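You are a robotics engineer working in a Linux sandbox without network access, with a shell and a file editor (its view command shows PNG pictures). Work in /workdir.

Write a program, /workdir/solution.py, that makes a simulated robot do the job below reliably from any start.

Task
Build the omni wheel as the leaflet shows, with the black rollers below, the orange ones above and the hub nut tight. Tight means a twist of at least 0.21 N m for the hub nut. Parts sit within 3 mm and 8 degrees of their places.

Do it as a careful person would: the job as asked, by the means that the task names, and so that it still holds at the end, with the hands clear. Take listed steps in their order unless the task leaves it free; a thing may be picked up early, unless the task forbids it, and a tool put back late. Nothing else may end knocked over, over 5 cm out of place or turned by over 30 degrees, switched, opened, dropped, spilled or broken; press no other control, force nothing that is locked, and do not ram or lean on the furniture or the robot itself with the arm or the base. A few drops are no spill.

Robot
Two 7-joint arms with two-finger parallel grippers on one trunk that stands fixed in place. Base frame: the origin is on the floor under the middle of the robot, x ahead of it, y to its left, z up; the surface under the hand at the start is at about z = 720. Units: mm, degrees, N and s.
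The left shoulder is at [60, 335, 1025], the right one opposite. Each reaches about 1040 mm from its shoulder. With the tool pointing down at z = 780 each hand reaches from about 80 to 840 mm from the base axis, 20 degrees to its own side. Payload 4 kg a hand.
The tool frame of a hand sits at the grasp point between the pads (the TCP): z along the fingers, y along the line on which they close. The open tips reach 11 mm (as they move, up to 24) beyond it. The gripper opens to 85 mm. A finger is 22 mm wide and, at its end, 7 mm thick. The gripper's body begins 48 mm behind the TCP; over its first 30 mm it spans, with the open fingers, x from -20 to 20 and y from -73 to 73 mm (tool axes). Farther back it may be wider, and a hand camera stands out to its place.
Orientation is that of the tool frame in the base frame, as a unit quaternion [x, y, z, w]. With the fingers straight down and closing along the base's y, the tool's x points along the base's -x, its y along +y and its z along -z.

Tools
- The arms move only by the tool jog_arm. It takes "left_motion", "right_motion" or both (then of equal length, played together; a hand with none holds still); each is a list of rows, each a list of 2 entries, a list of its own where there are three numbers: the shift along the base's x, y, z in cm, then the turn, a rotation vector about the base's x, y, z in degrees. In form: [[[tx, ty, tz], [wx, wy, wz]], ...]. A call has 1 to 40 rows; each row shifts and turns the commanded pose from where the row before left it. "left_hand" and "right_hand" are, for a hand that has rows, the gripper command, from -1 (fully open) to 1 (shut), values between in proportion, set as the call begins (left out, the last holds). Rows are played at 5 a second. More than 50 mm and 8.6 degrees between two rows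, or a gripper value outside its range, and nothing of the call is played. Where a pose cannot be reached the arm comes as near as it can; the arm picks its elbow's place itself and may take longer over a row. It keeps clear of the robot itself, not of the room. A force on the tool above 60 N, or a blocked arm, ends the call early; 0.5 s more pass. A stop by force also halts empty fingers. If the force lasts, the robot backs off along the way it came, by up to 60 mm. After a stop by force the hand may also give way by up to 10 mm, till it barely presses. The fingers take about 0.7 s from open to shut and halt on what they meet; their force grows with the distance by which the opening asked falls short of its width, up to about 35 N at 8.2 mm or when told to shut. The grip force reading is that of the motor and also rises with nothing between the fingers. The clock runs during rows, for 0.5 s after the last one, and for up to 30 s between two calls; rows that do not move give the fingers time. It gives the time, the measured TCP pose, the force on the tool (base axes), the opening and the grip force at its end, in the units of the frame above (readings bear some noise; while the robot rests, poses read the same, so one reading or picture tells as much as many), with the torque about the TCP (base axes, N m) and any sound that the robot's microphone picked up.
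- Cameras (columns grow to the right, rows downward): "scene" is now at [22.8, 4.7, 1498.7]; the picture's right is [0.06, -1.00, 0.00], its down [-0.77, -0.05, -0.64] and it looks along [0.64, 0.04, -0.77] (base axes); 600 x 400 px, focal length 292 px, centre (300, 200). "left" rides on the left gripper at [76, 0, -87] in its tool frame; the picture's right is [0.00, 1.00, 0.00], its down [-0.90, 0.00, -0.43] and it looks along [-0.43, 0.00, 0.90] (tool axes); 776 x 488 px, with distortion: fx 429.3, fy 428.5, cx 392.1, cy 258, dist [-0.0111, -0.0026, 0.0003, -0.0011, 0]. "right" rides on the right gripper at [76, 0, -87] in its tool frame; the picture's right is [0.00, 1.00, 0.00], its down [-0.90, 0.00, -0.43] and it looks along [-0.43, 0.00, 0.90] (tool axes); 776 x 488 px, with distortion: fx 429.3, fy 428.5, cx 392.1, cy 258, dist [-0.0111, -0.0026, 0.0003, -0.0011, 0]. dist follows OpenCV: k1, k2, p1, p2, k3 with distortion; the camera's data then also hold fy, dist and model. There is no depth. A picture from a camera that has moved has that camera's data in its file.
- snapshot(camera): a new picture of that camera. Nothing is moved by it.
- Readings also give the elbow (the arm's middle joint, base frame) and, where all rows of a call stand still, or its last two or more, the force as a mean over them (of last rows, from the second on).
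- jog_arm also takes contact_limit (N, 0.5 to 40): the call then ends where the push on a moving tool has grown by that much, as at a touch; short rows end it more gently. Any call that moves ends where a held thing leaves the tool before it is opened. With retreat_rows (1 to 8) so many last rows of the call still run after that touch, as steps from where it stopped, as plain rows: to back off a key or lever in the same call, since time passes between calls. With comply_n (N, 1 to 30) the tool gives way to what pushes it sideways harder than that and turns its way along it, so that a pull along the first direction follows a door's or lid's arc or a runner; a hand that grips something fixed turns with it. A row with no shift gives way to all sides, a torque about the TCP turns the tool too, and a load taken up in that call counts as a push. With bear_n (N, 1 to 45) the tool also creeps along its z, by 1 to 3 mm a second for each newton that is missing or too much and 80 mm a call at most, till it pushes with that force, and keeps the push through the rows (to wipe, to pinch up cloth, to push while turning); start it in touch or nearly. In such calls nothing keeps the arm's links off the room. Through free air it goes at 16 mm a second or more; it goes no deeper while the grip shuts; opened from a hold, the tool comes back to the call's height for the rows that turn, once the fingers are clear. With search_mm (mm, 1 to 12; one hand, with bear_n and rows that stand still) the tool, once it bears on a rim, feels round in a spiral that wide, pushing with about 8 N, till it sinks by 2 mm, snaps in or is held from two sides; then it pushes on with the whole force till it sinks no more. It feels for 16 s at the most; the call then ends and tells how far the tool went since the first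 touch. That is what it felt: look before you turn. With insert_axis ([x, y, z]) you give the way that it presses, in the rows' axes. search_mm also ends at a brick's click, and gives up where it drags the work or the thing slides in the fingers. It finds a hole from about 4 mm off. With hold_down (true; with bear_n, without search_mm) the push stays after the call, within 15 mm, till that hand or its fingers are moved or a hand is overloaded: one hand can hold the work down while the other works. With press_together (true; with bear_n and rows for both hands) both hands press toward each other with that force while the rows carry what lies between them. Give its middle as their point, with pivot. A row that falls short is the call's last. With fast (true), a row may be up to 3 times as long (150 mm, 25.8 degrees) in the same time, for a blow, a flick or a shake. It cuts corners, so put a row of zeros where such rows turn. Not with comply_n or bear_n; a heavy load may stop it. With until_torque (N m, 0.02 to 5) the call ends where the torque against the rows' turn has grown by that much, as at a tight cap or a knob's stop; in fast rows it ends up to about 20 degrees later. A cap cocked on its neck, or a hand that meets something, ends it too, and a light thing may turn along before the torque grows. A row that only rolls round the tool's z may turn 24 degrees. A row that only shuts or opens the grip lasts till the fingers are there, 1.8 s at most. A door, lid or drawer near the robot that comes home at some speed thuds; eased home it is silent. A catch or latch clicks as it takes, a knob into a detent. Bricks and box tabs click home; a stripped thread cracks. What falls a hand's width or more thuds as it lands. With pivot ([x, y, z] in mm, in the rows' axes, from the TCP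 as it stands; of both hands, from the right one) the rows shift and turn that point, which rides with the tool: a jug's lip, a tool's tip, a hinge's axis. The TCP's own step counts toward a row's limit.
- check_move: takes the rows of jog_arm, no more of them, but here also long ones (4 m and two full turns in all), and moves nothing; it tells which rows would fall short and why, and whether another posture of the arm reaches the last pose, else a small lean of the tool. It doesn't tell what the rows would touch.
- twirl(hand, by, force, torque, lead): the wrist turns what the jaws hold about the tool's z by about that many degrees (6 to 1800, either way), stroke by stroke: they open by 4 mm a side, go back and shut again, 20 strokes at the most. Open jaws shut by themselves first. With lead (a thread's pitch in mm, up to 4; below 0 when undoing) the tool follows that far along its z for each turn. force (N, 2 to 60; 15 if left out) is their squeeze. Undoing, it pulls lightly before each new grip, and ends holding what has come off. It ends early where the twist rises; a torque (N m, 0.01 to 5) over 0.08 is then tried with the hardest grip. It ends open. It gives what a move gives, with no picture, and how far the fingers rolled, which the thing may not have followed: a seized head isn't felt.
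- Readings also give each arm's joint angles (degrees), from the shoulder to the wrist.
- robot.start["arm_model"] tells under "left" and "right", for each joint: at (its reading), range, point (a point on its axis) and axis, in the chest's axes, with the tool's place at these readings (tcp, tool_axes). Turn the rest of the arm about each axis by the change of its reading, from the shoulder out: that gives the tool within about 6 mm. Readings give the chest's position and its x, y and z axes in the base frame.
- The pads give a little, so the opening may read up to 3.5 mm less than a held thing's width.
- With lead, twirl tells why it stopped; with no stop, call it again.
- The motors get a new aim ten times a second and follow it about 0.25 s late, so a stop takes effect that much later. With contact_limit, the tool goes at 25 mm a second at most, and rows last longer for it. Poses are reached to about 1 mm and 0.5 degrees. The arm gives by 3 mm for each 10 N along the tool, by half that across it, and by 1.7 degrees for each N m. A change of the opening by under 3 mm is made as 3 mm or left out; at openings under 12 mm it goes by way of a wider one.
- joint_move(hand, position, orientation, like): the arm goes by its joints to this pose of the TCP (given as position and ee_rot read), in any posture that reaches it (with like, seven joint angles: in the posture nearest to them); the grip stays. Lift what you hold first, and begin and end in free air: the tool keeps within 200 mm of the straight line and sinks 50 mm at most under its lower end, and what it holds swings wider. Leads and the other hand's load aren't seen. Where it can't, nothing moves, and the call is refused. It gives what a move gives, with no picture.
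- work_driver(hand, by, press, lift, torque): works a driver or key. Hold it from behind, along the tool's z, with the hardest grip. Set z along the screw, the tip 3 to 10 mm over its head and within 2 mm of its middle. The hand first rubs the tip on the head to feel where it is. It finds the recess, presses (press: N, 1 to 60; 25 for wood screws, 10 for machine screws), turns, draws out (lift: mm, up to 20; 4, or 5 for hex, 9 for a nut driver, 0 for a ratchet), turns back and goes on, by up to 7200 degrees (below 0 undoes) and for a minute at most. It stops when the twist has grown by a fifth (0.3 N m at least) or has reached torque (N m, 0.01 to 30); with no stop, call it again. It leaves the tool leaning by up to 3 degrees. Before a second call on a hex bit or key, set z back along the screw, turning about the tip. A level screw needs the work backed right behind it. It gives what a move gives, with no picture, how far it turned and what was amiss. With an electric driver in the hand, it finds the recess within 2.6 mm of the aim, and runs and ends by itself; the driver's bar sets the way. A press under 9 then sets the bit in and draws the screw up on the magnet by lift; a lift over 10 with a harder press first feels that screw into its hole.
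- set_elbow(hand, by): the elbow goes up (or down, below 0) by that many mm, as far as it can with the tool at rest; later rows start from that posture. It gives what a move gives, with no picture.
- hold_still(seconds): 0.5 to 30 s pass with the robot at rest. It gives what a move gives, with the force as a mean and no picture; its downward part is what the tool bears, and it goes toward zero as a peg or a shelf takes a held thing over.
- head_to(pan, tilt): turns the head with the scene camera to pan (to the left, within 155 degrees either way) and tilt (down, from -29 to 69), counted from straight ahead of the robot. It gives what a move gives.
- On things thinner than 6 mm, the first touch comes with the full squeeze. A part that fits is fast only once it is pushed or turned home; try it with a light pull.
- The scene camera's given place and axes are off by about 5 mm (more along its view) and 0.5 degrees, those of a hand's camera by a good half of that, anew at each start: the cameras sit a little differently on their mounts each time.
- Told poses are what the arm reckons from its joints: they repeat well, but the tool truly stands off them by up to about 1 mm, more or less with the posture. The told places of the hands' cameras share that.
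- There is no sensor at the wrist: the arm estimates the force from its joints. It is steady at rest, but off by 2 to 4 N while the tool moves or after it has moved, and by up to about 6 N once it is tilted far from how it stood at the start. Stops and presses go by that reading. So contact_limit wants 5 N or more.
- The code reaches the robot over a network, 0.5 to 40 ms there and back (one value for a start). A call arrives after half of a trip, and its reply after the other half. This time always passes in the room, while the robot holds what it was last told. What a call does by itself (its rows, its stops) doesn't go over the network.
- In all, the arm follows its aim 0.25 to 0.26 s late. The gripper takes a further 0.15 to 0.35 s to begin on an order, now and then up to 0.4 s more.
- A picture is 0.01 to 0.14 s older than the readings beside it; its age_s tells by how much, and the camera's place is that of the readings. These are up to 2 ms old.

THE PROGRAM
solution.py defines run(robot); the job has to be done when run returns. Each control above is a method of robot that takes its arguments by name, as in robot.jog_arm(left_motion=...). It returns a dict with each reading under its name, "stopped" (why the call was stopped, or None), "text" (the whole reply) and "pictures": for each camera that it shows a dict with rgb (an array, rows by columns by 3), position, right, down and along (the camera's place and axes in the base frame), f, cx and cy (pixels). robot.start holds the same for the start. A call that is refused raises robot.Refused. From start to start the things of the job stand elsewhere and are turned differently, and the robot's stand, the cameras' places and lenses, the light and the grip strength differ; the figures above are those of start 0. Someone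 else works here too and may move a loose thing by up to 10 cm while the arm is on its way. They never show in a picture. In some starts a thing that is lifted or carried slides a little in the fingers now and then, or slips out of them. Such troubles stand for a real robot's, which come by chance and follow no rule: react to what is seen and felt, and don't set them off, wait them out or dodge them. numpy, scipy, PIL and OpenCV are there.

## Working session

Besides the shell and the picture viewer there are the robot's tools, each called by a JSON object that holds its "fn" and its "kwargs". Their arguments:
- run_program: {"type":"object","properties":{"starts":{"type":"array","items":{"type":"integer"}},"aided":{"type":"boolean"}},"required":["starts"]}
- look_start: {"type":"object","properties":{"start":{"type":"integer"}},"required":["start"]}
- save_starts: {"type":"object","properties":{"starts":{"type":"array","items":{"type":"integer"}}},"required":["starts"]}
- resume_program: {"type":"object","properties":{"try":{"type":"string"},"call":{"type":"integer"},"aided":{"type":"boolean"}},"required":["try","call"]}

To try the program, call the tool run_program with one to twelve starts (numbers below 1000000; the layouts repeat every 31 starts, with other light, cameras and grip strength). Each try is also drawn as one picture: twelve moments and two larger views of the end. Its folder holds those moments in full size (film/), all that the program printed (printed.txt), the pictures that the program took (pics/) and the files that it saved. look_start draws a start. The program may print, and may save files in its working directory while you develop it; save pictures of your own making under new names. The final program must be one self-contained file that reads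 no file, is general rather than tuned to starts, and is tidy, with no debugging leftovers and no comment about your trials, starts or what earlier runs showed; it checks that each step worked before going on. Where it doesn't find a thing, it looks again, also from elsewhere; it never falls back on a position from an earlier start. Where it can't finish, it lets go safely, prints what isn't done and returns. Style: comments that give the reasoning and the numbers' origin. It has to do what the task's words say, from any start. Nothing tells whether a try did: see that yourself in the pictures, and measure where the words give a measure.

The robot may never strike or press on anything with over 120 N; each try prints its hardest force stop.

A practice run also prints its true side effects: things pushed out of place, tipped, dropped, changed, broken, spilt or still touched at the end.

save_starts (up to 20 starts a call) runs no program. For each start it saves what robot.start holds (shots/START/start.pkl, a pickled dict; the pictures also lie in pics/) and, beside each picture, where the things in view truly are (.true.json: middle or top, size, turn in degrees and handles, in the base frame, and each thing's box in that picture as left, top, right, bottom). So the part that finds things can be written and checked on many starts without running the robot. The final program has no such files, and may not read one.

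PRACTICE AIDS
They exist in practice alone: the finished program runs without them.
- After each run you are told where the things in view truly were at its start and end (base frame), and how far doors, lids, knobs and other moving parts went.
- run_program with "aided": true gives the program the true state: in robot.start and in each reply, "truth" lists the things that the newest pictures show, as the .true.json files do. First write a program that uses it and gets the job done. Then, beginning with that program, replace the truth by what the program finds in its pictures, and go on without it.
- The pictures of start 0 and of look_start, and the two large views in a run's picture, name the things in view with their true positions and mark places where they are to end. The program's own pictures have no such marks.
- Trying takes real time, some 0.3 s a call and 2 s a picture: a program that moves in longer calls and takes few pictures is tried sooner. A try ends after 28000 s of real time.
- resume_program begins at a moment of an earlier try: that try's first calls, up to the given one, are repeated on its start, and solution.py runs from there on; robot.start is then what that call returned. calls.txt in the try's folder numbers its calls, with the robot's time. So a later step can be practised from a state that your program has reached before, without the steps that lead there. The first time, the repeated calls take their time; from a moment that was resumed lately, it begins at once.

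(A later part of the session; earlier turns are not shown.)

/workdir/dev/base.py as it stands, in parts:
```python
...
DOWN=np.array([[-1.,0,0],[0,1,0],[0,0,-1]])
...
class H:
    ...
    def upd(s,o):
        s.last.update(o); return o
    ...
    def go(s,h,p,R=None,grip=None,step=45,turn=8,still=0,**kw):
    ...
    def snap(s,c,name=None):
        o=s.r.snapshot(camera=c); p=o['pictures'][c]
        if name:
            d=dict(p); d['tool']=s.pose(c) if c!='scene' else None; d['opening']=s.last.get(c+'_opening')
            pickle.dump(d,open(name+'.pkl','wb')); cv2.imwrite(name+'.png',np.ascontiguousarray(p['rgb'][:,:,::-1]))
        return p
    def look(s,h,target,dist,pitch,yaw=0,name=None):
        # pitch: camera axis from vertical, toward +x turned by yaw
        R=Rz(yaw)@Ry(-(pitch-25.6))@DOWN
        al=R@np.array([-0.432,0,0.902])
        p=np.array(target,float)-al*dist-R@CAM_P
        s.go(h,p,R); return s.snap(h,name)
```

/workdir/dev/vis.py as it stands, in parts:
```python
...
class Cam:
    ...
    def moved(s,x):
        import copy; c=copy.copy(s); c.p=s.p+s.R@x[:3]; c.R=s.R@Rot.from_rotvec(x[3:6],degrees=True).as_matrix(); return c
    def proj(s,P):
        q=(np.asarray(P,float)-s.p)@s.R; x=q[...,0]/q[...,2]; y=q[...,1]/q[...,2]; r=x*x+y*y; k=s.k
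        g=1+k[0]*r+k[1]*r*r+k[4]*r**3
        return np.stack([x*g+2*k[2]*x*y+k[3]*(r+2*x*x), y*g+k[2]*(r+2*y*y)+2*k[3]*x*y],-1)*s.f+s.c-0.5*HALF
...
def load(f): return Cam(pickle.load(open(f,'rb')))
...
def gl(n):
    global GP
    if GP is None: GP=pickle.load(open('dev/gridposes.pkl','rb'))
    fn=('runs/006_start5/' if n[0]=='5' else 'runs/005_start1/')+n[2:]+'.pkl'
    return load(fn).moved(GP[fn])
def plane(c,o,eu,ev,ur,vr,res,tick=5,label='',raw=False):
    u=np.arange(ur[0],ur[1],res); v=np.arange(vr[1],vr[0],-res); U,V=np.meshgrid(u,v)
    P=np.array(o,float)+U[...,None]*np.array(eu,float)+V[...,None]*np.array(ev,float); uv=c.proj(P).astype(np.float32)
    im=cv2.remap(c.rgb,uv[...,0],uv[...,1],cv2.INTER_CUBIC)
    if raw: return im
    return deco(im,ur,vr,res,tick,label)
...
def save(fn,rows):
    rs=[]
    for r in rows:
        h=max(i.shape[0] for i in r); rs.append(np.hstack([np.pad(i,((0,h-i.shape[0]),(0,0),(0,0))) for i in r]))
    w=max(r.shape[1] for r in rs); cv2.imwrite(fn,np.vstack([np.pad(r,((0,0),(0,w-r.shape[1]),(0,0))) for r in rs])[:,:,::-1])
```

View /workdir/pics/a.png

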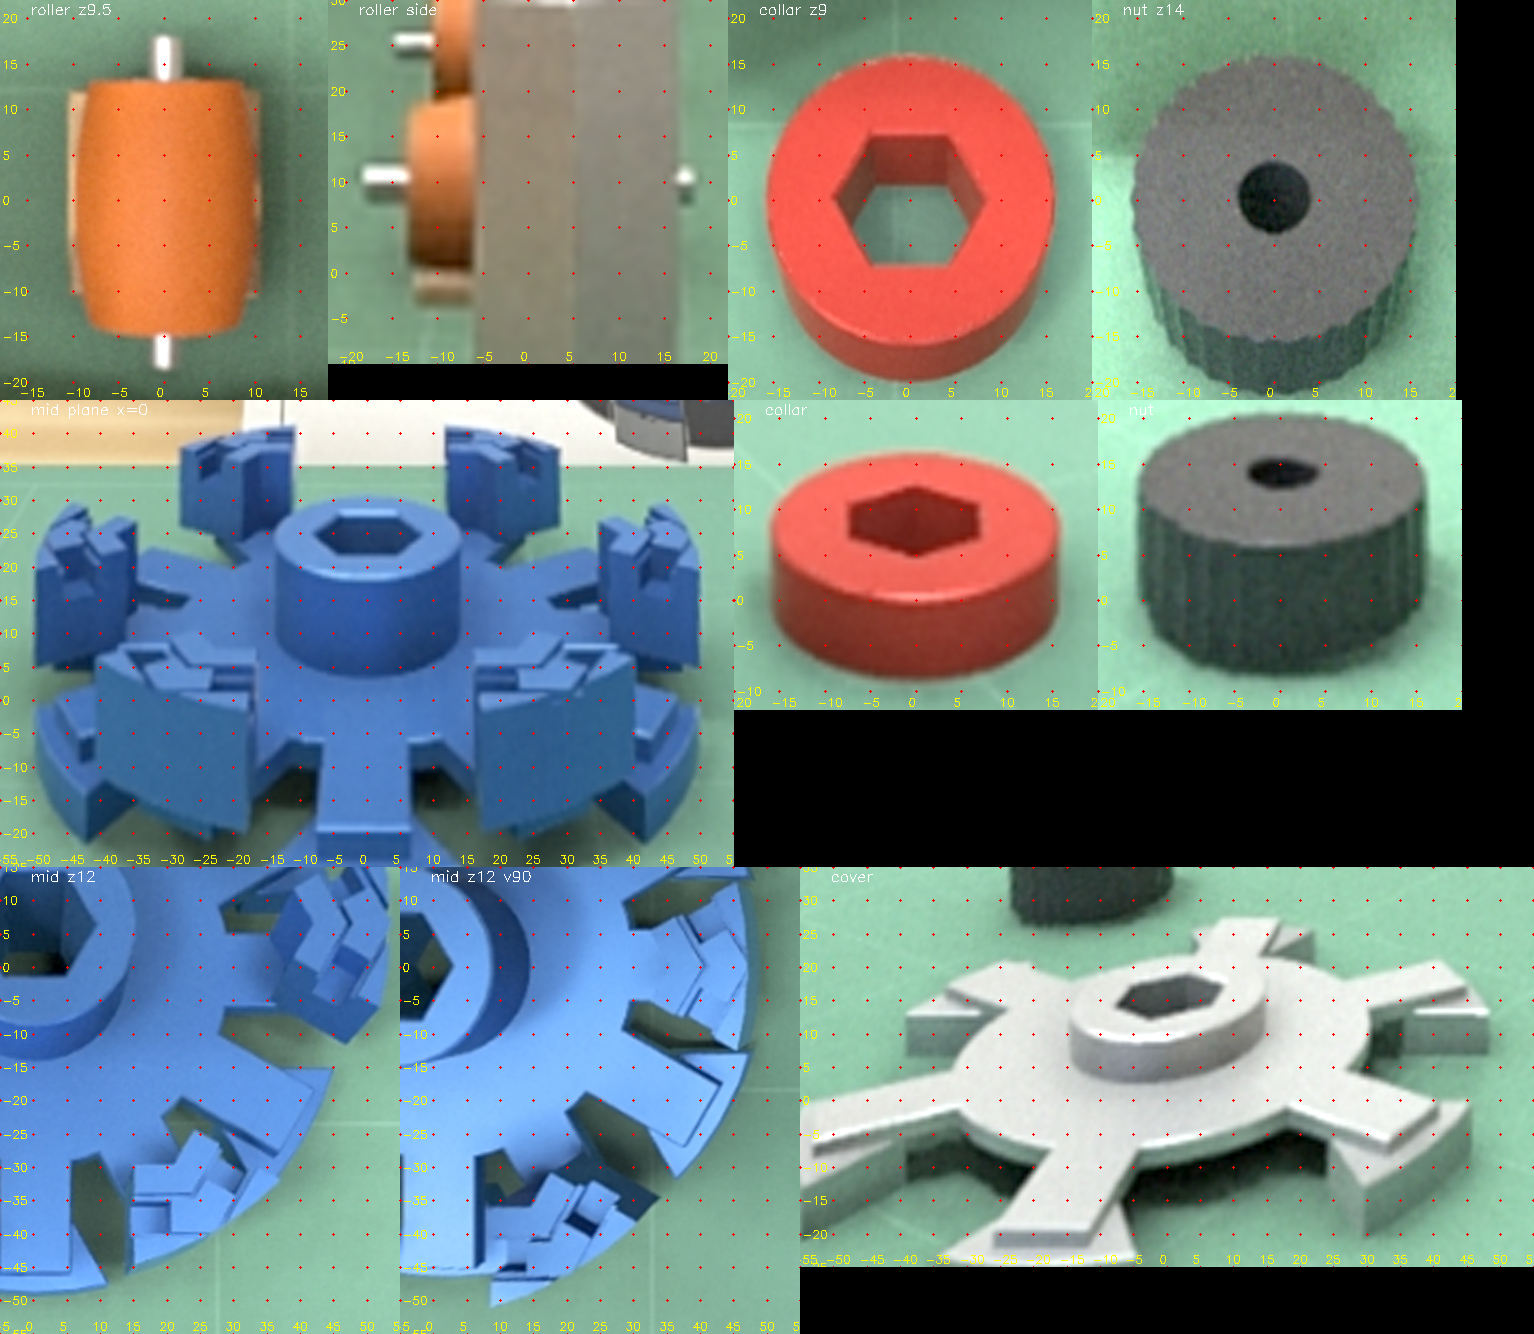

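```bash
cd /workdir; cat > dev/model.py <<'E'
import sys; sys.path.insert(0,'dev')
from vis import *
def Rz(a): return Rot.from_euler('z',a,degrees=True).as_matrix()
def ngon(r,n,a0=0):
    a=np.radians(a0+np.arange(n)*360/n); return r*np.c_[np.cos(a),np.sin(a)]
class Shape:
    def __init__(s):
        s.solids=[]; s.P=[]; s.T=[]; s.lathes=[]; s.probe=[]
    def line(s,a,b,probe=None,n=None):
        a,b=np.array(a,float),np.array(b,float); L=np.linalg.norm(b-a); n=n or max(1,int(round(L/1.5)))
        n=s.counts.pop(0) if getattr(s,'counts',None) else n
        s.made=getattr(s,'made',[])+[n]
        for t in (np.arange(n)+.5)/n:
            s.P.append(a+t*(b-a)); s.T.append((b-a)/L); s.probe.append(probe if probe is not None else np.zeros((2,3)))
    def solid(s,poly,z0,z1):
        poly=np.array(poly,float); e=np.roll(poly,-1,0)-poly
        if (poly[:,0]*e[:,1]-poly[:,1]*e[:,0]).sum()<0: poly=poly[::-1]; e=np.roll(poly,-1,0)-poly
        n=np.c_[e[:,1],-e[:,0]]/np.linalg.norm(e,axis=1)[:,None]
        s.solids.append(np.r_[np.c_[n,0*n[:,0],(n*poly).sum(1)],[[0,0,1,z1],[0,0,-1,-z0]]])
        return poly,e,n
    def prism(s,poly,z0,z1):
        poly,e,n=s.solid(poly,z0,z1); up=np.array([0,0,1.])
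        for i,p in enumerate(poly):
            for z in(z0,z1): s.line([*p,z],[*(p+e[i]),z],[[*n[i],0],up])
            if n[i]@n[i-1]<0.9:
                m=np.linalg.inv([n[i],n[i-1]]).T; s.line([*p,z0],[*p,z1],np.c_[m,[0,0]])
    def disc(s,r,z0,z1,n=48):
        s.prism(ngon(r,n),z0,z1); s.lathes.append((np.linspace(z0+.7,z1-.7,6),np.full(6,r)))
    def outline(s,poly,z):
        for p,q in zip(poly,np.roll(poly,-1,0)): s.line([*p,z],[*q,z])
    def done(s,keep=None):
        s.P=np.array(s.P); s.T=np.array(s.T); pr=np.array(s.probe,float)
        s.planes=np.vstack(s.solids); s.first=np.cumsum([0]+[len(x) for x in s.solids[:-1]])
        if keep is None:
            cnt=sum(s.inside(s.P+0.25*(a*pr[:,0]+b*pr[:,1])).astype(int) for a in(-1,1) for b in(-1,1))
            keep=(cnt%2==1)|(abs(pr).sum((1,2))==0)
        s.keep=keep; s.P=s.P[keep]; s.T=s.T[keep]; return s
    def inside(s,P):
        return (np.maximum.reduceat(P@s.planes[:,:3].T-s.planes[:,3],s.first,axis=1)<0.02).any(1)
    def hides(s,P,eye):
        A=s.planes[:,:3].astype(np.float32); room=s.planes[:,3].astype(np.float32)-0.15-P.astype(np.float32)@A.T; rate=(eye-P).astype(np.float32)@A.T
        rate[rate==0]=1e-9; t=room/rate
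        t0=np.maximum.reduceat(np.where(rate<0,t,0),s.first,axis=1); t1=np.minimum.reduceat(np.where(rate>0,t,1),s.first,axis=1)
        return (t1>np.maximum(t0,0)).any(1)
    def edges(s,eye):
        P=[s.P];T=[s.T]
        for z,r in s.lathes:
            sl=np.gradient(r,z); c=(r+sl*(eye[2]-z))/np.hypot(*eye[:2]); a=np.arccos(np.clip(c,-1,1))
            for sg in(-1,1):
                b=np.arctan2(eye[1],eye[0])+sg*a; q=np.c_[r*np.cos(b),r*np.sin(b),z]; t=np.gradient(q,axis=0)
                P.append(q); T.append(t/np.linalg.norm(t,axis=1)[:,None])
        return np.vstack(P),np.vstack(T)
def turned(poly,a): return np.array(poly,float)@Rz(a)[:2,:2].T
T30=np.tan(np.radians(30))
def posts(s,d,a0,z0,z1,seat):
    g,R=d['gap'],d['R']; vi,v1,v2=d['vin'],d['v1'],d['v2']
    arc=lambda u:(np.sqrt(R*R-u*u),u)
    for k in range(6):
        for sg in(1,-1):
            f=lambda p:turned(np.array(p)*[1,sg],a0+60*k)
            s.prism(f([(vi,g),(v1,g),(v1,v1*T30),(vi,vi*T30)]),z0,z1)
            uo=np.sqrt(R*R-v2*v2)
            s.prism(f([(v2,g),arc(g),arc((g+uo)/2),(v2,uo)]),z0,z1)
            s.prism(f([(v1,d['back']),(v2,d['back']),(v2,uo),(v1,v1*T30)]),z0,z1-d['step'])
            s.prism(f([(v1,g),(v2,g),(v2,d['back']),(v1,d['back'])]),z0,seat)
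def spokes(s,a0,w,r1,z0,z1):
    for k in range(6): s.prism(turned([(25,-w),(r1,-w),(r1,w),(25,w)],a0+60*k),z0,z1)
def caps(s,d,a0,z0,z1):
    g,R=d['cgap'],d['cR']; a=np.degrees(np.arcsin(g/R)); an=np.radians(np.linspace(a-30,30-a,6))
    tip=turned([(d['cvin'],g)],-30)[0]
    for k in range(6): s.prism(turned(np.r_[[tip],R*np.c_[np.cos(an),np.sin(an)],[tip*[1,-1]]],a0+60*k),z0,z1)
def hexa(af): return ngon(af/2/np.cos(np.pi/6),6,30)
def base(s,d):
    s.disc(d['disc'],0,d['dz'],96); s.disc(d['hub'],d['dz'],d['hz']); s.prism(hexa(d['af']),d['hz'],d['hex']); s.disc(d['stud'],d['hex'],d['top'],16)
    spokes(s,0,d['sw'],36,0,d['dz']); posts(s,d,30,0,d['pz'],d['seat'])
    for a in(0,60,120,180,240,300,90,270):
        w=d['bw']; r0,r1=(d['b0'],d['b1']) if a%60==0 else (d['c0'],d['c1']); w=w if a%60==0 else d['cw']
        s.prism(turned([(r0,-w),(r1,-w),(r1,w),(r0,w)],a),0,d['bz'])
BASE=dict(disc=29,dz=3,hub=13.7,hz=14.5,af=14,hex=62,stud=3.4,top=73.5,sw=5,gap=13.7,R=48.7,vin=33,v1=37.4,v2=42.6,back=18.6,step=1,pz=15,seat=8.5,bw=6.7,b0=50,b1=58,c0=50,c1=58,cw=8.5,bz=7)
def mid(s,d):
    s.disc(d['disc'],d['d0'],d['dz'],96); s.disc(d['hub'],0,d['hz']); s.outline(hexa(d['af']),d['hz'])
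    spokes(s,30,d['sw'],36,d['d0'],d['dz']); spokes(s,0,d['aw'],d['ar'],d['d0'],d['dz']); posts(s,d,0,d['p0'],d['pz'],d['seat']); caps(s,d,0,0,d['cz'])
MID=dict(disc=29,d0=7,dz=10,hub=14,hz=25,af=14.6,sw=5.5,aw=6,ar=46,gap=13.7,R=48.7,vin=33,v1=37.4,v2=42.6,back=18.6,step=1,pz=25,seat=18.5,p0=7,cgap=13.7,cR=48.7,cvin=33,cz=7)
def cover(s,d):
    s.disc(d['disc'],d['d0'],d['dz'],96); s.disc(d['hub'],0,d['hz']); s.outline(hexa(d['af']),d['hz'])
    spokes(s,30,d['aw'],d['ar'],d['d0'],d['dz']); caps(s,d,30,0,d['cz'])
COVER=dict(disc=29,d0=7,dz=10,hub=14,hz=16,af=14.6,aw=6,ar=46,cgap=13.7,cR=48.7,cvin=33,cz=7)
def collar(s,d): s.disc(d['r'],0,d['h']); s.outline(hexa(d['af']),d['h'])
COLLAR=dict(r=16,h=9,af=14.6)
def nut(s,d): s.disc(d['r'],0,d['h']); s.outline(ngon(d['hole'],16),d['h'])
NUT=dict(r=15.8,h=14,hole=4)
def roller(s,d):
    L=d['L']; z=np.linspace(-L,L,19); r=d['r']-(d['r']-d['re'])*(z/L)**2
    for i in range(0,18,3): s.solid(ngon(min(r[i],r[i+3]),24),z[i]-.2,z[i+3]+.2)
    s.solids[0][-1,3]=L; s.solids[-1][-2,3]=L
    s.lathes.append((z[1:-1],r[1:-1]))
    for sg in(1,-1):
        s.outline(ngon(d['re'],32),sg*L); s.disc(d['pin'],*sorted([sg*L,sg*d['PL']]),12)
ROLLER=dict(L=13,r=9.5,re=7.8,pin=1.5,PL=18)
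def build(f,d,like=None):
    s=Shape()
    if like is not None: s.counts=list(like.made)
    f(s,d); return s.done(None if like is None else like.keep)
def gradients(rgb):
    g=gaussian_filter(rgb.astype(np.float32),(0.7,0.7,0)); return g
def match(c,img,P,T,rng):
    uv=c.proj(P); t=c.proj(P+T*.5)-uv; ln=np.linalg.norm(t,axis=1); t/=ln[:,None]+1e-9; n=t[:,::-1]*[1,-1]
    s=np.arange(-rng-1.5,rng+1.51,.5)
    Q=(uv[:,None,None]+n[:,None,None]*s[None,:,None,None]+t[:,None,None]*np.array([-1.2,0,1.2])[None,None,:,None]).astype(np.float32)
    v=cv2.remap(img,Q[...,0].reshape(len(P),-1),Q[...,1].reshape(len(P),-1),cv2.INTER_CUBIC,borderMode=cv2.BORDER_REPLICATE).reshape(len(P),len(s),3,3).mean(2)
    g=np.linalg.norm(v[:,2:]-v[:,:-2],axis=2); s=s[1:-1]
    pk=(g[:,1:-1]>=g[:,:-2])&(g[:,1:-1]>g[:,2:]); sc=np.where(pk,np.sqrt(g[:,1:-1])*np.exp(-.5*(s[1:-1]/rng)**2*2),0)
    i=sc.argmax(1)+1; r=np.arange(len(P)); a,b,cc=g[r,i-1],g[r,i],g[r,i+1]
    off=s[i]+.25*(a-cc)/np.minimum(a-2*b+cc,-1e-6)
    h,w=img.shape[:2]; inside=(uv[:,0]>4)&(uv[:,0]<w-5)&(uv[:,1]>4)&(uv[:,1]<h-5)&(ln>.3)
    wt=np.clip((b-3)/10,0,1)*(sc.max(1)>0)*inside
    return uv+n*off[:,None]*(wt>0)[:,None],n,wt
def overlay(c,P,box=None,sc=3,col=(255,0,0),im=None):
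    uv=c.proj(P)
    if box is None: box=np.r_[np.clip(uv.min(0)-12,0,None),np.minimum(uv.max(0)+12,[776,488])].astype(int)
    if im is None:
        im=c.rgb[box[1]:box[3],box[0]:box[2]].astype(float); im=(255*np.clip(im/np.percentile(im,99.5),0,1)**.75).astype(np.uint8)
        im=cv2.resize(im,None,fx=sc,fy=sc,interpolation=cv2.INTER_CUBIC)
    for p in (uv-box[:2]+.5)*sc-.5: cv2.circle(im,(int(round(p[0])),int(round(p[1]))),1,col,-1)
    return im
E
cat > dev/dims.py <<'E'
import sys; sys.path.insert(0,'dev')
from model import *
def refine(f,D,views,R0=np.eye(3),fix=()):
    # views: list of (name, centre, pose index)
    keys=[k for k in D if k not in fix]; x0=np.array([D[k] for k in keys],float); x=x0.copy()
    npose=max(v[2] for v in views)+1; ps=np.zeros((npose,3))
    cams=[gl(v[0]) for v in views]; imgs=[gradients(c.rgb) for c in cams]
    for rng in(4,3,2,1.5,1.5):
        d=dict(D,**dict(zip(keys,x))); s=build(f,d); ds=[build(f,dict(d,**{k:d[k]+.01}),s) for k in keys]
        J=[];E=[];W=[]
        for (n,ctr,pi),c,img in zip(views,cams,imgs):
            R=Rz(ps[pi,2])@R0; o=np.array(ctr)+[*ps[pi,:2],0]; eye=(c.p-o)@R
            P,T=s.edges(eye); vis=~s.hides(P,eye); Pw=P[vis]@R.T+o
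            tg,nn,w=match(c,img,Pw,T[vis]@R.T,rng); uv=c.proj(Pw); e=((tg-uv)*nn).sum(1)
            j=np.zeros((len(e),len(keys)+3*npose))
            for i,s2 in enumerate(ds): j[:,i]=((c.proj(s2.edges(eye)[0][vis]@R.T+o)-uv)*nn).sum(1)/.01
            for i,dp in enumerate([[.01,0,0],[0,.01,0],np.cross([0,0,np.radians(.01)],Pw-o)]): j[:,len(keys)+3*pi+i]=((c.proj(Pw+dp)-uv)*nn).sum(1)/.01
            J.append(j);E.append(e);W.append(w)
        J=np.vstack(J);E=np.concatenate(E);W=np.concatenate(W); dx=np.zeros(J.shape[1])
        for _ in range(8):
            r=E-J@dx; w=W/(1+(r/(rng/4))**2); dx=np.linalg.solve(J.T@(J*w[:,None])+np.eye(len(dx))*3,J.T@(w*E))
        x+=dx[:len(keys)]; ps+=dx[len(keys):].reshape(-1,3)
    print(f.__name__,{k:round(float(v),2) for k,v in zip(keys,x)},'poses',ps.round(2).tolist(),'med',np.median(abs(r[W>.5])).round(2))
    d=dict(D,**dict(zip(keys,x))); s=build(f,d); out=[]
    for (n,ctr,pi),c in list(zip(views,cams))[:2]:
        R=Rz(ps[pi,2])@R0; o=np.array(ctr)+[*ps[pi,:2],0]; eye=(c.p-o)@R; P,T=s.edges(eye); out.append(overlay(c,P[~s.hides(P,eye)]@R.T+o,sc=2.6))
    return out
C=(592,-10,740);M=(697,170,740)
a=refine(base,BASE,[('5:'+n,C,0) for n in 'b_v0 b_low-90 b_v-30 b_v-60 b_v-90 b_v-120 b_v-150 b_v-180 b_top180 b_low0 b_low30 b_low-60'.split()]+[('1:'+n,C,1) for n in 'b_v0 b_v30 b_v60 b_low0 b_low45 b_top0'.split()])
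b=refine(mid,MID,[('1:'+n,M,0) for n in 'm_v0 m_low0 m_v90 m_v180 m_low-30'.split()])
c=refine(cover,COVER,[('1:'+n,(665,-133,740),0) for n in 'c_v0 c_low30 c_v90 n_v0'.split()])
d=refine(collar,COLLAR,[('1:'+n,(712,38,740),0) for n in 'k_v0 k_low'.split()]+[('5:'+n,(712,38,740),1) for n in 'k_v0 k_low'.split()])
e=refine(nut,NUT,[('1:'+n,(712,-58,740),0) for n in 'n_v0 n_low k_low'.split()])
g=refine(roller,ROLLER,[('5:'+n,(515,-195,749.5),0) for n in 'r_v0 r_v90 r_top'.split()]+[('1:'+n,(515,-195,749.5),1) for n in 'r_v0 r_v90 r_low0'.split()],R0=np.array([[0,0,1],[0,1,0],[-1,0,0.]]))
save('pics/a.png',[a,[b[0],g[0],g[1]]])
E
time python3 dev/dims.py
```

```text
base {'disc': 29.43, 'dz': 3.77, 'hub': 13.98, 'hz': 12.63, 'af': 14.03, 'hex': 61.64, 'stud': 2.98, 'top': 73.42, 'sw': 5.51, 'gap': 13.54, 'R': 48.67, 'vin': 32.97, 'v1': 37.55, 'v2': 42.43, 'back': 18.58, 'step': -0.08, 'pz': 14.38, 'seat': 8.87, 'bw': 7.08, 'b0': 50.15, 'b1': 58.3, 'c0': 51.44, 'c1': 58.28, 'cw': 9.1, 'bz': 6.98} poses [[0.25, -0.0, 0.01], [0.18, 0.06, 0.03]] med 0.3
mid {'disc': 29.4, 'd0': 6.97, 'dz': 10.58, 'hub': 13.95, 'hz': 24.61, 'af': 14.52, 'sw': 5.49, 'aw': 5.39, 'ar': 46.07, 'gap': 13.61, 'R': 48.59, 'vin': 32.98, 'v1': 37.72, 'v2': 42.34, 'back': 18.55, 'step': -0.11, 'pz': 24.68, 'seat': 19.24, 'p0': 10.71, 'cgap': 13.79, 'cR': 48.43, 'cvin': 32.82, 'cz': 6.7} poses [[0.33, -0.15, -0.0]] med 0.27
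cover {'disc': 29.46, 'd0': 7.16, 'dz': 9.59, 'hub': 13.93, 'hz': 15.92, 'af': 14.47, 'aw': 5.49, 'ar': 45.94, 'cgap': 13.59, 'cR': 48.51, 'cvin': 32.88, 'cz': 7.03} poses [[-0.06, -0.72, 0.18]] med 0.26
collar {'r': 15.89, 'h': 8.59, 'af': 14.47} poses [[0.33, 0.0, -0.1], [0.36, -0.02, -0.08]] med 0.22
nut {'r': 15.77, 'h': 13.83, 'hole': 4.0} poses [[0.4, 0.03, -0.0]] med 0.27
roller {'L': 13.16, 'r': 10.01, 're': 8.26, 'pin': 1.43, 'PL': 18.01} poses [[-0.0, -0.15, -1.16], [0.02, -0.0, 0.18]] med 0.39
real	0m14.084s
user	0m19.825s
sys	0m0.344s
```

View /workdir/pics/a.png

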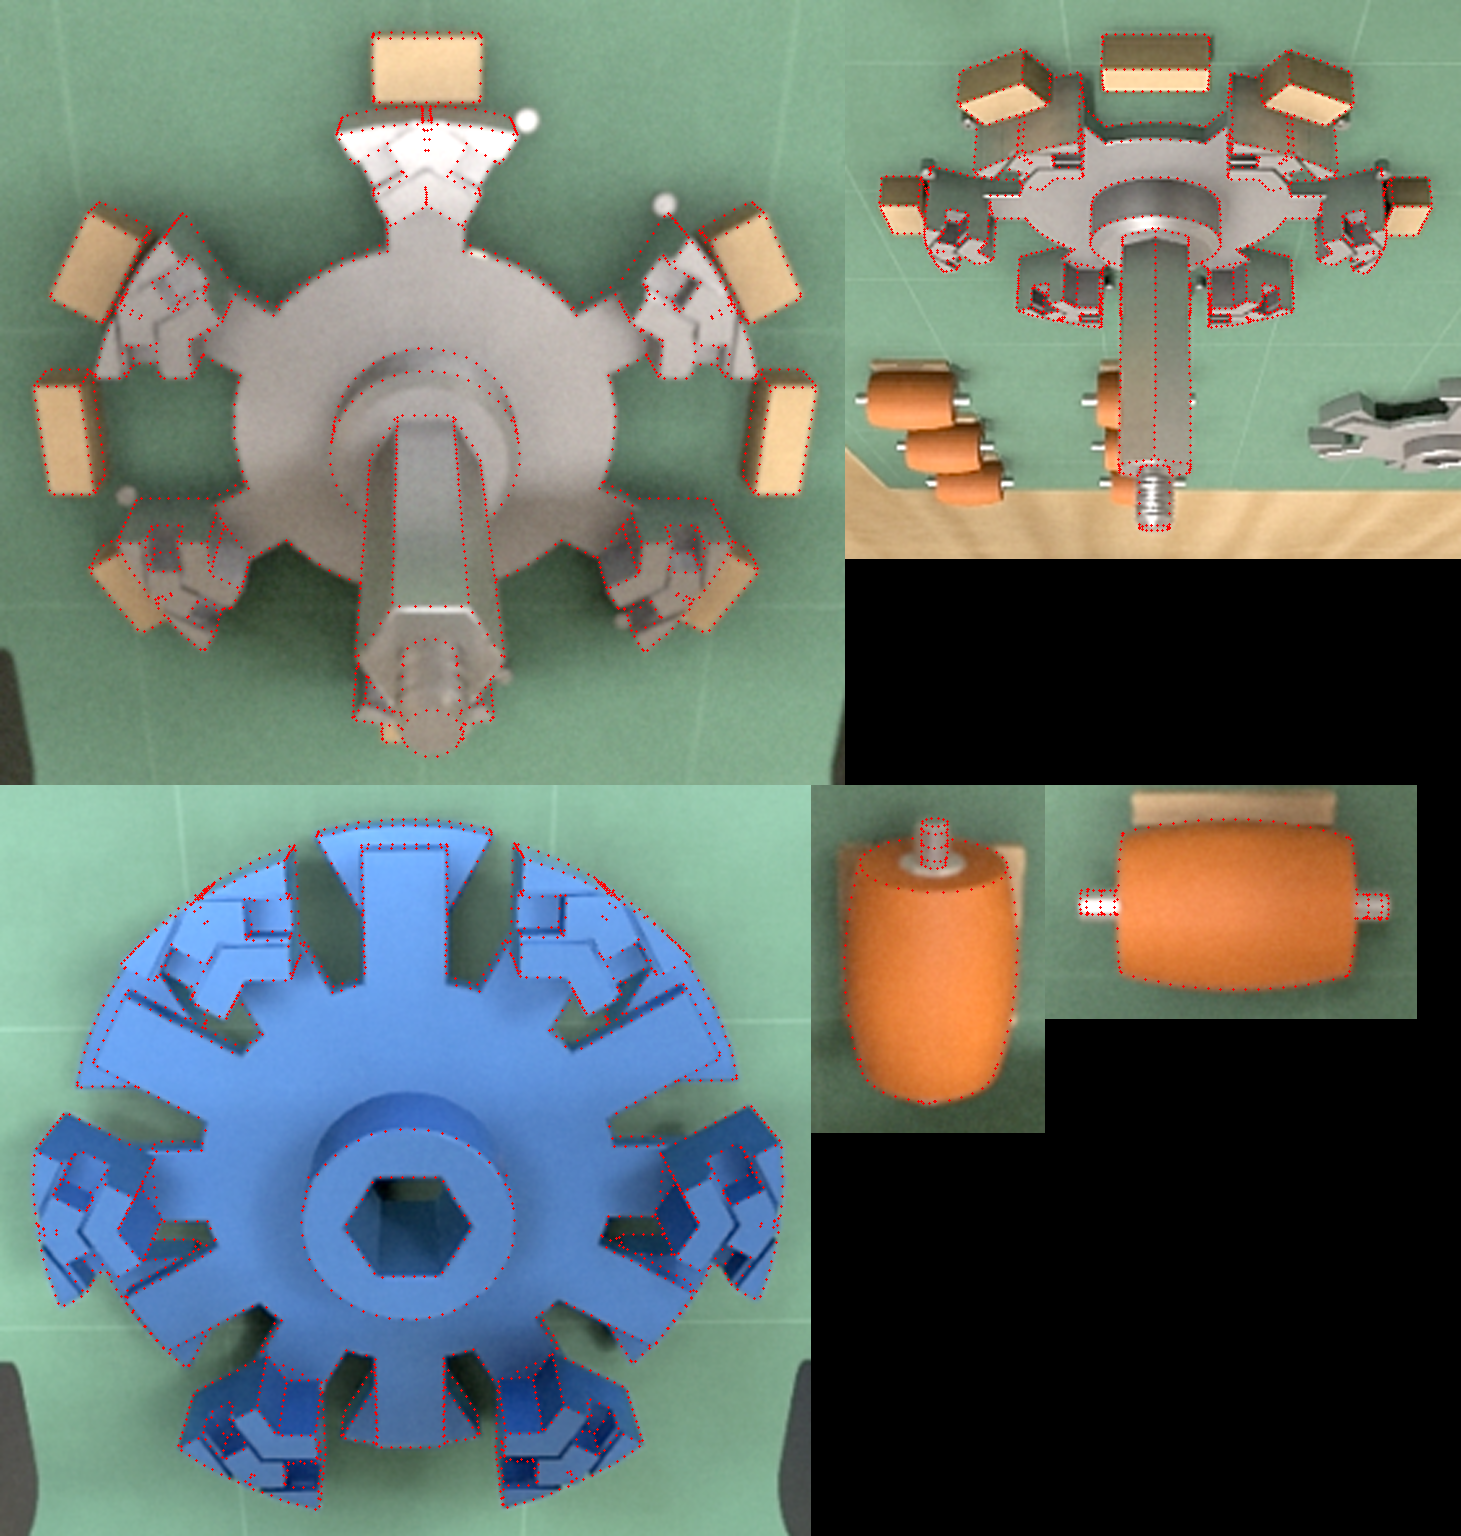

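```bash
cd /workdir; cat > dev/f1.py <<'E'
import sys; sys.path.insert(0,'dev')
from model import *
def tipz(w): return 11+np.sqrt(57.5**2-(37-(85.4-w)/2)**2)-44
ims=[]
for n,w in(('m_v0',85.2),('g_30_own',29.5),('g_19_own',18.8)):
    c=load(f'runs/005_start1/{n}.pkl').moved(np.array([-.55,1.95,-4.75,.1,-.1,.2])); p,R=c.d['tool']
    s=Shape()
    for sg in(1,-1): s.prism([(-11,sg*w/2),(11,sg*w/2),(11,sg*(w/2+7)),(-11,sg*(w/2+7))],tipz(w)-37.5,tipz(w))
    s.done(); eye=(c.p-p)@R; P,T=s.edges(eye); P=P[~s.hides(P,eye)]@R.T+p
    ims.append(overlay(c,P,box=np.array([60,300,300,488]) if w>80 else np.array([270,260,510,488]),sc=2.2))
save('pics/a.png',[ims])
E
python3 dev/f1.py
```

```text
(no output)
```

View /workdir/pics/a.png

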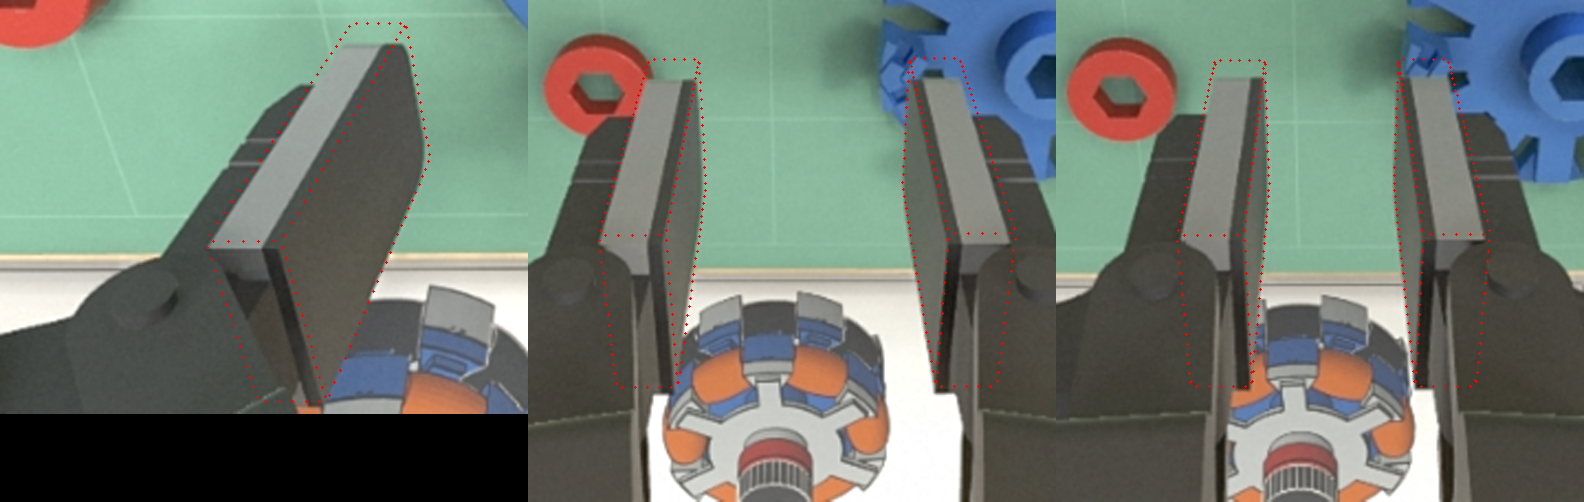

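```bash
cd /workdir; cat > dev/f1.py <<'E'
import sys; sys.path.insert(0,'dev')
from model import *
def tipz(w): return 11+np.sqrt(57.5**2-(37-(85.4-w)/2)**2)-44
ims=[]
c=load(f'runs/005_start1/m_v0.pkl').moved(np.array([-.55,1.95,-4.75,.1,-.1,.2])); p,R=c.d['tool']
for sg in(1,-1): ims.append(plane(c,p+R@[0,sg*42.6,0],R[:,0],R[:,2],(-20,20),(-35,20),0.12))
c=gl('5:b_v0');p,R=c.d['tool']
c=load(f'runs/006_start5/b_v0.pkl').moved(np.array([-2.5,-1.7,4.3,-.03,-.14,.04]))
for sg in(1,-1): ims.append(plane(c,p+R@[0,sg*42.6,0],R[:,0],R[:,2],(-20,20),(-35,20),0.12))
save('pics/a.png',[ims])
E
python3 dev/f1.py
```

```text
(no output)
```

View /workdir/pics/a.png

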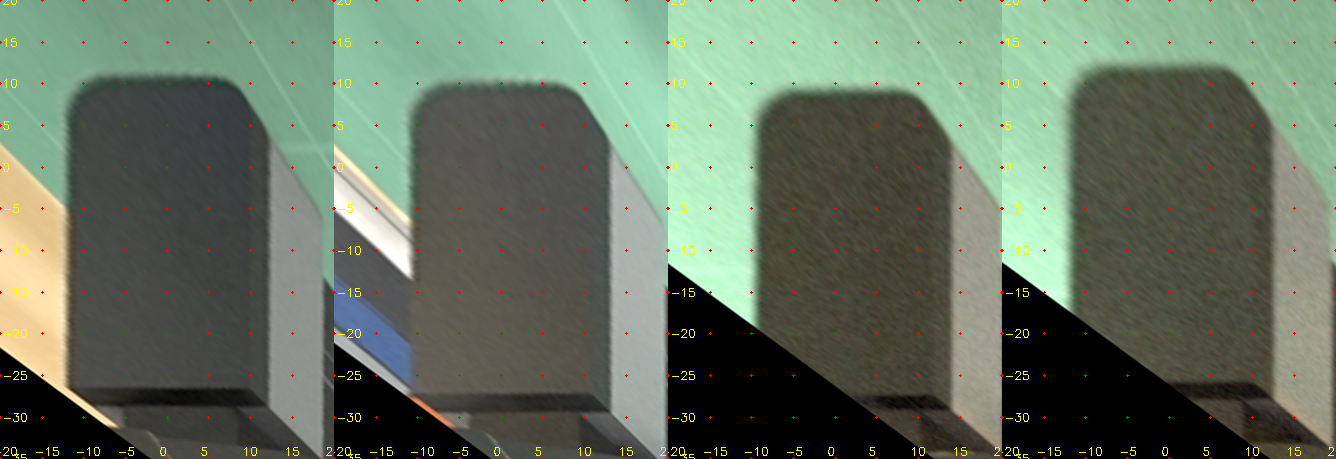

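```bash
cd /workdir; cat > dev/e3.py <<'E'
def run(robot):
    m=H(robot)
    t=robot.start['truth']; 
    if isinstance(t,dict): t=t['things']
    r=[x for x in t if x['name']=='hub nut'][0]['centre']
    C=np.array([r[0]-120,r[1]+48,752.]); print(C)
    for h,sg in(('left',1),('right',-1)):
        m.go(h,[C[0]-60,C[1]+sg*100,900],DOWN)
        for g,n in((-1,'85'),(0,'42'),(0.55,'19')):
            o=m.go(h,C+[-50,sg*80,50],DOWN,grip=g,still=4); m.snap(h,f'{h}_f{n}')
        m.go(h,C+[-50,sg*80,100],DOWN,grip=-1)
        for yaw in(0,60,120,180):
            m.look(h,C,185,25.6,sg*yaw,name=f'{h}_y{yaw}')
        m.go(h,C+[-50,sg*80,100],Rz(sg*90)@DOWN)
        m.go(h,[450,sg*300,950],DOWN)
    if C[1]!=-10: return
    h='right'
    m.go(h,C+[0,-80,100],DOWN,grip=0.46)
    Z=[[0,0,0],[0,0,0]]
    for i,rows in enumerate([[Z],[Z]*3,[[[0.02,0,0],[0,0,0]]],[[[0.02,0,0],[0,0,0]]],[[[0.02,0,0],[0,0,0]]],[[[0.05,0,0],[0,0,0]]],[[[-0.05,0,0],[0,0,0]]],[[[0,0.03,0],[0,0,0]]],[[[0,0,-0.03],[0,0,0]]],[[[0,0,0],[0,0,0.3]]],[[[0,0,0],[0,0.3,0]]],[[[0,0,-1],[0,0,0]]],[Z],[[[0,0,1],[0,0,0]],Z,Z],[Z]]):
        o=m.upd(robot.jog_arm(right_motion=rows)); print(rows[0],len(rows),o['time'],o['right_position'],o['right_ee_rot'],o['right_wrist_force'])
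    for tip,y0 in((58,34),(48,38),(38,44),(28,52),(18,58)):
        m.go(h,[C[0],C[1]-y0-5,740+tip+24.3],DOWN,still=1)
        o=m.upd(robot.jog_arm(right_motion=[[[0,0.06,0],[0,0,0]]]*40,contact_limit=5))
        p=np.array(o['right_position']); print('tip',tip,'axis dist',np.round(C[1]-p[1],1),'z',p[2]-740-24.3,o['right_opening'],o['stopped'],o['right_wrist_force'],o.get('sound'))
        m.snap('right',f'probe{tip}')
        m.go(h,p+[0,-15,0],DOWN)
    print(o['text'][-900:])
    m.go(h,[450,-300,950],DOWN)
E
cat dev/base.py dev/e3.py > solution.py
```

```text
(no output)
```

{"fn": "run_program", "kwargs": {"starts": [8,3], "aided": true}}

```text
start 8: the program ran to its end; ended at 109 s after 73 calls; force stops 0; side effects: none; picture: runs/007_start8/film.png
truly, at the start (base frame, mm): black roller middle [565.0, 115.0, 750.0], turned -90.0 degrees; black roller middle [565.0, 175.0, 750.0], turned -90.0 degrees; black roller middle [565.0, 235.0, 750.0], turned -90.0 degrees; black roller middle [637.0, 115.0, 750.0], turned -90.0 degrees; black roller middle [637.0, 175.0, 750.0], turned -90.0 degrees; black roller middle [637.0, 235.0, 750.0], turned -90.0 degrees; orange roller middle [565.0, -135.0, 750.0], turned -90.0 degrees; orange roller middle [565.0, -195.0, 750.0], turned -90.0 degrees; orange roller middle [565.0, -255.0, 750.0], turned -90.0 degrees; orange roller middle [637.0, -135.0, 750.0], turned -90.0 degrees; orange roller middle [637.0, -195.0, 750.0], turned -90.0 degrees; orange roller middle [637.0, -255.0, 750.0], turned -90.0 degrees; middle plate middle [747.0, 170.0, 752.0], turned -90.0 degrees; cover plate middle [747.0, -190.0, 748.0], turned -90.0 degrees; thrust collar middle [762.0, 38.0, 744.0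], turned -90.0 degrees; hub nut middle [762.0, -58.0, 747.0], turned -90.0 degrees
truly, at the end (base frame, mm): black roller middle [565.0, 115.0, 750.0], turned -90.0 degrees; black roller middle [565.0, 175.0, 750.0], turned -90.0 degrees; black roller middle [565.0, 235.0, 750.0], turned -90.0 degrees; black roller middle [637.0, 115.0, 750.0], turned -90.0 degrees; black roller middle [637.0, 175.0, 750.0], turned -90.0 degrees; black roller middle [637.0, 235.0, 750.0], turned -90.0 degrees; orange roller middle [565.0, -135.0, 750.0], turned -90.0 degrees; orange roller middle [565.0, -195.0, 750.0], turned -90.0 degrees; orange roller middle [565.0, -255.0, 750.0], turned -90.0 degrees; orange roller middle [637.0, -135.0, 750.0], turned -90.0 degrees; orange roller middle [637.0, -195.0, 750.0], turned -90.0 degrees; orange roller middle [637.0, -255.0, 750.0], turned -90.0 degrees; middle plate middle [747.0, 170.0, 752.0], turned -90.0 degrees; cover plate middle [747.0, -190.0, 748.0], turned -90.0 degrees; thrust collar middle [762.0, 38.0, 744.0], turned -90.0 degrees; hub nut middle [762.0, -58.0, 747.0], turned -90.0 degrees
9.5, 852.1] [-0.005, 1.0, 0.0, -0.004] [0.8, 2.5, -0.2]
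[[0, 0, -1], [0, 0, 0]] 1 59.3 [643.2, -90.4, 842.1] [-0.005, 1.0, -0.001, -0.004] [-1.6, 4.2, 0.4]
[[0, 0, 0], [0, 0, 0]] 1 60.0 [643.2, -90.3, 842.3] [-0.005, 1.0, 0.0, -0.004] [-1.6, 4.2, 0.4]
[[0, 0, 1], [0, 0, 0]] 3 61.1 [642.7, -89.6, 851.8] [-0.005, 1.0, 0.0, -0.004] [-1.2, 3.0, -0.5]
[[0, 0, 0], [0, 0, 0]] 1 61.8 [642.7, -89.6, 851.7] [-0.005, 1.0, 0.0, -0.004] [-1.2, 2.9, -0.6]
tip 58 axis dist 23.3 z 58.90000000000005 22.6 stopped in row 31 (right hand): the force on the tool changed by as much as was asked; the commanded pose now lies on the row's line, as far along as the tool got [0.3, -0.6, -0.3] None
tip 48 axis dist 30.4 z 48.59999999999998 22.6 stopped in row 27 (right hand): the force on the tool changed by as much as was asked; the commanded pose now lies on the row's line, as far along as the tool got [-1.6, -1.6, -0.3] None
tip 38 axis dist 31.9 z 38.2 22.6 stopped in row 33 (right hand): the force on the tool changed by as much as was asked; the commanded pose now lies on the row's line, as far along as the tool got [-1.3, 0.0, -1.4] None
tip 28 axis dist 39.4 z 28.999999999999954 23.0 stopped in row 34 (right hand): the force on the tool changed by as much as was asked; the commanded pose now lies on the row's line, as far along as the tool got [0.8, 1.2, 0.0] None
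tip 18 axis dist 41.9 z 18.900000000000045 22.6 stopped in row 40 (right hand): the force on the tool changed by as much as was asked; the commanded pose now lies on the row's line, as far along as the tool got [-0.2, 0.4, -1.1] None
.5]
left_ee_rot: [0.0, 1.0, 0.0, 0.002]
left_wrist_force: [0.6, 0.1, 0.4]
left_moment: [-0.14, 0.18, -0.13]
left_opening: 85.0
left_finger_force: 0.0
left_joint angles: [-44.2, 42.9, -82.0, 103.2, 44.4, 74.9, 130.8]
left_elbow: [254.0, 534.0, 1337.0]
right_position: [642.2, -51.9, 783.2]
right_ee_rot: [0.001, 1.0, 0.002, -0.002]
right_wrist_force: [-0.2, 0.4, -1.1]
right_moment: [-0.04, 0.08, -0.1]
right_opening: 22.6
right_finger_force: 0.0
right_joint angles: [9.4, 67.2, -44.1, 55.5, 42.5, 70.8, 133.2]
right_elbow: [442.1, -274.0, 1192.2]
right joints allow a turn about the tool's z of: [350.0, -50.0]
chest position: [0.2, 0.1, 1024.8]
chest axes: [[1.0, 0.0, 0.0], [0.0, 1.0, 0.0], [0.0, 0.0, 1.0]]
head pan, tilt: [5.0, 50.5]
stopped in row 40 (right hand): the force on the tool changed by as much as was asked; the commanded pose now lies on the row's line, as far along as the tool got

start 3: the program ran to its end; ended at 46 s after 36 calls; force stops 0; side effects: none; picture: runs/007_start3/film.png
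truly, at the start (base frame, mm): black roller middle [565.0, 165.0, 750.0], turned -90.0 degrees; black roller middle [565.0, 225.0, 750.0], turned -90.0 degrees; black roller middle [565.0, 285.0, 750.0], turned -90.0 degrees; black roller middle [637.0, 165.0, 750.0], turned -90.0 degrees; black roller middle [637.0, 225.0, 750.0], turned -90.0 degrees; black roller middle [637.0, 285.0, 750.0], turned -90.0 degrees; orange roller middle [565.0, -85.0, 750.0], turned -90.0 degrees; orange roller middle [565.0, -145.0, 750.0], turned -90.0 degrees; orange roller middle [565.0, -205.0, 750.0], turned -90.0 degrees; orange roller middle [637.0, -85.0, 750.0], turned -90.0 degrees; orange roller middle [637.0, -145.0, 750.0], turned -90.0 degrees; orange roller middle [637.0, -205.0, 750.0], turned -90.0 degrees; middle plate middle [747.0, 220.0, 752.0], turned -90.0 degrees; cover plate middle [747.0, -140.0, 748.0], turned -90.0 degrees; thrust collar middle [762.0, 88.0, 744.0], turned -90.0 degrees; hub nut middle [762.0, -8.0, 747.0], turned -90.0 degrees
truly, at the end (base frame, mm): black roller middle [565.0, 165.0, 750.0], turned -90.0 degrees; black roller middle [565.0, 225.0, 750.0], turned -90.0 degrees; black roller middle [565.0, 285.0, 750.0], turned -90.0 degrees; black roller middle [637.0, 165.0, 750.0], turned -90.0 degrees; black roller middle [637.0, 225.0, 750.0], turned -90.0 degrees; orange roller middle [565.0, -85.0, 750.0], turned -90.0 degrees; orange roller middle [565.0, -145.0, 750.0], turned -90.0 degrees; orange roller middle [565.0, -205.0, 750.0], turned -90.0 degrees; orange roller middle [637.0, -85.0, 750.0], turned -90.0 degrees; orange roller middle [637.0, -145.0, 750.0], turned -90.0 degrees; orange roller middle [637.0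, -205.0, 750.0], turned -90.0 degrees; middle plate middle [747.0, 220.0, 752.0], turned -90.0 degrees; cover plate middle [747.0, -140.0, 748.0], turned -90.0 degrees; thrust collar middle [762.0, 88.0, 744.0], turned -90.0 degrees; hub nut middle [762.0, -8.0, 747.0], turned -90.0 degrees; spindle plate middle [642.0, 40.0, 777.0], turned -90.0 degrees
[642.  40. 752.]
```

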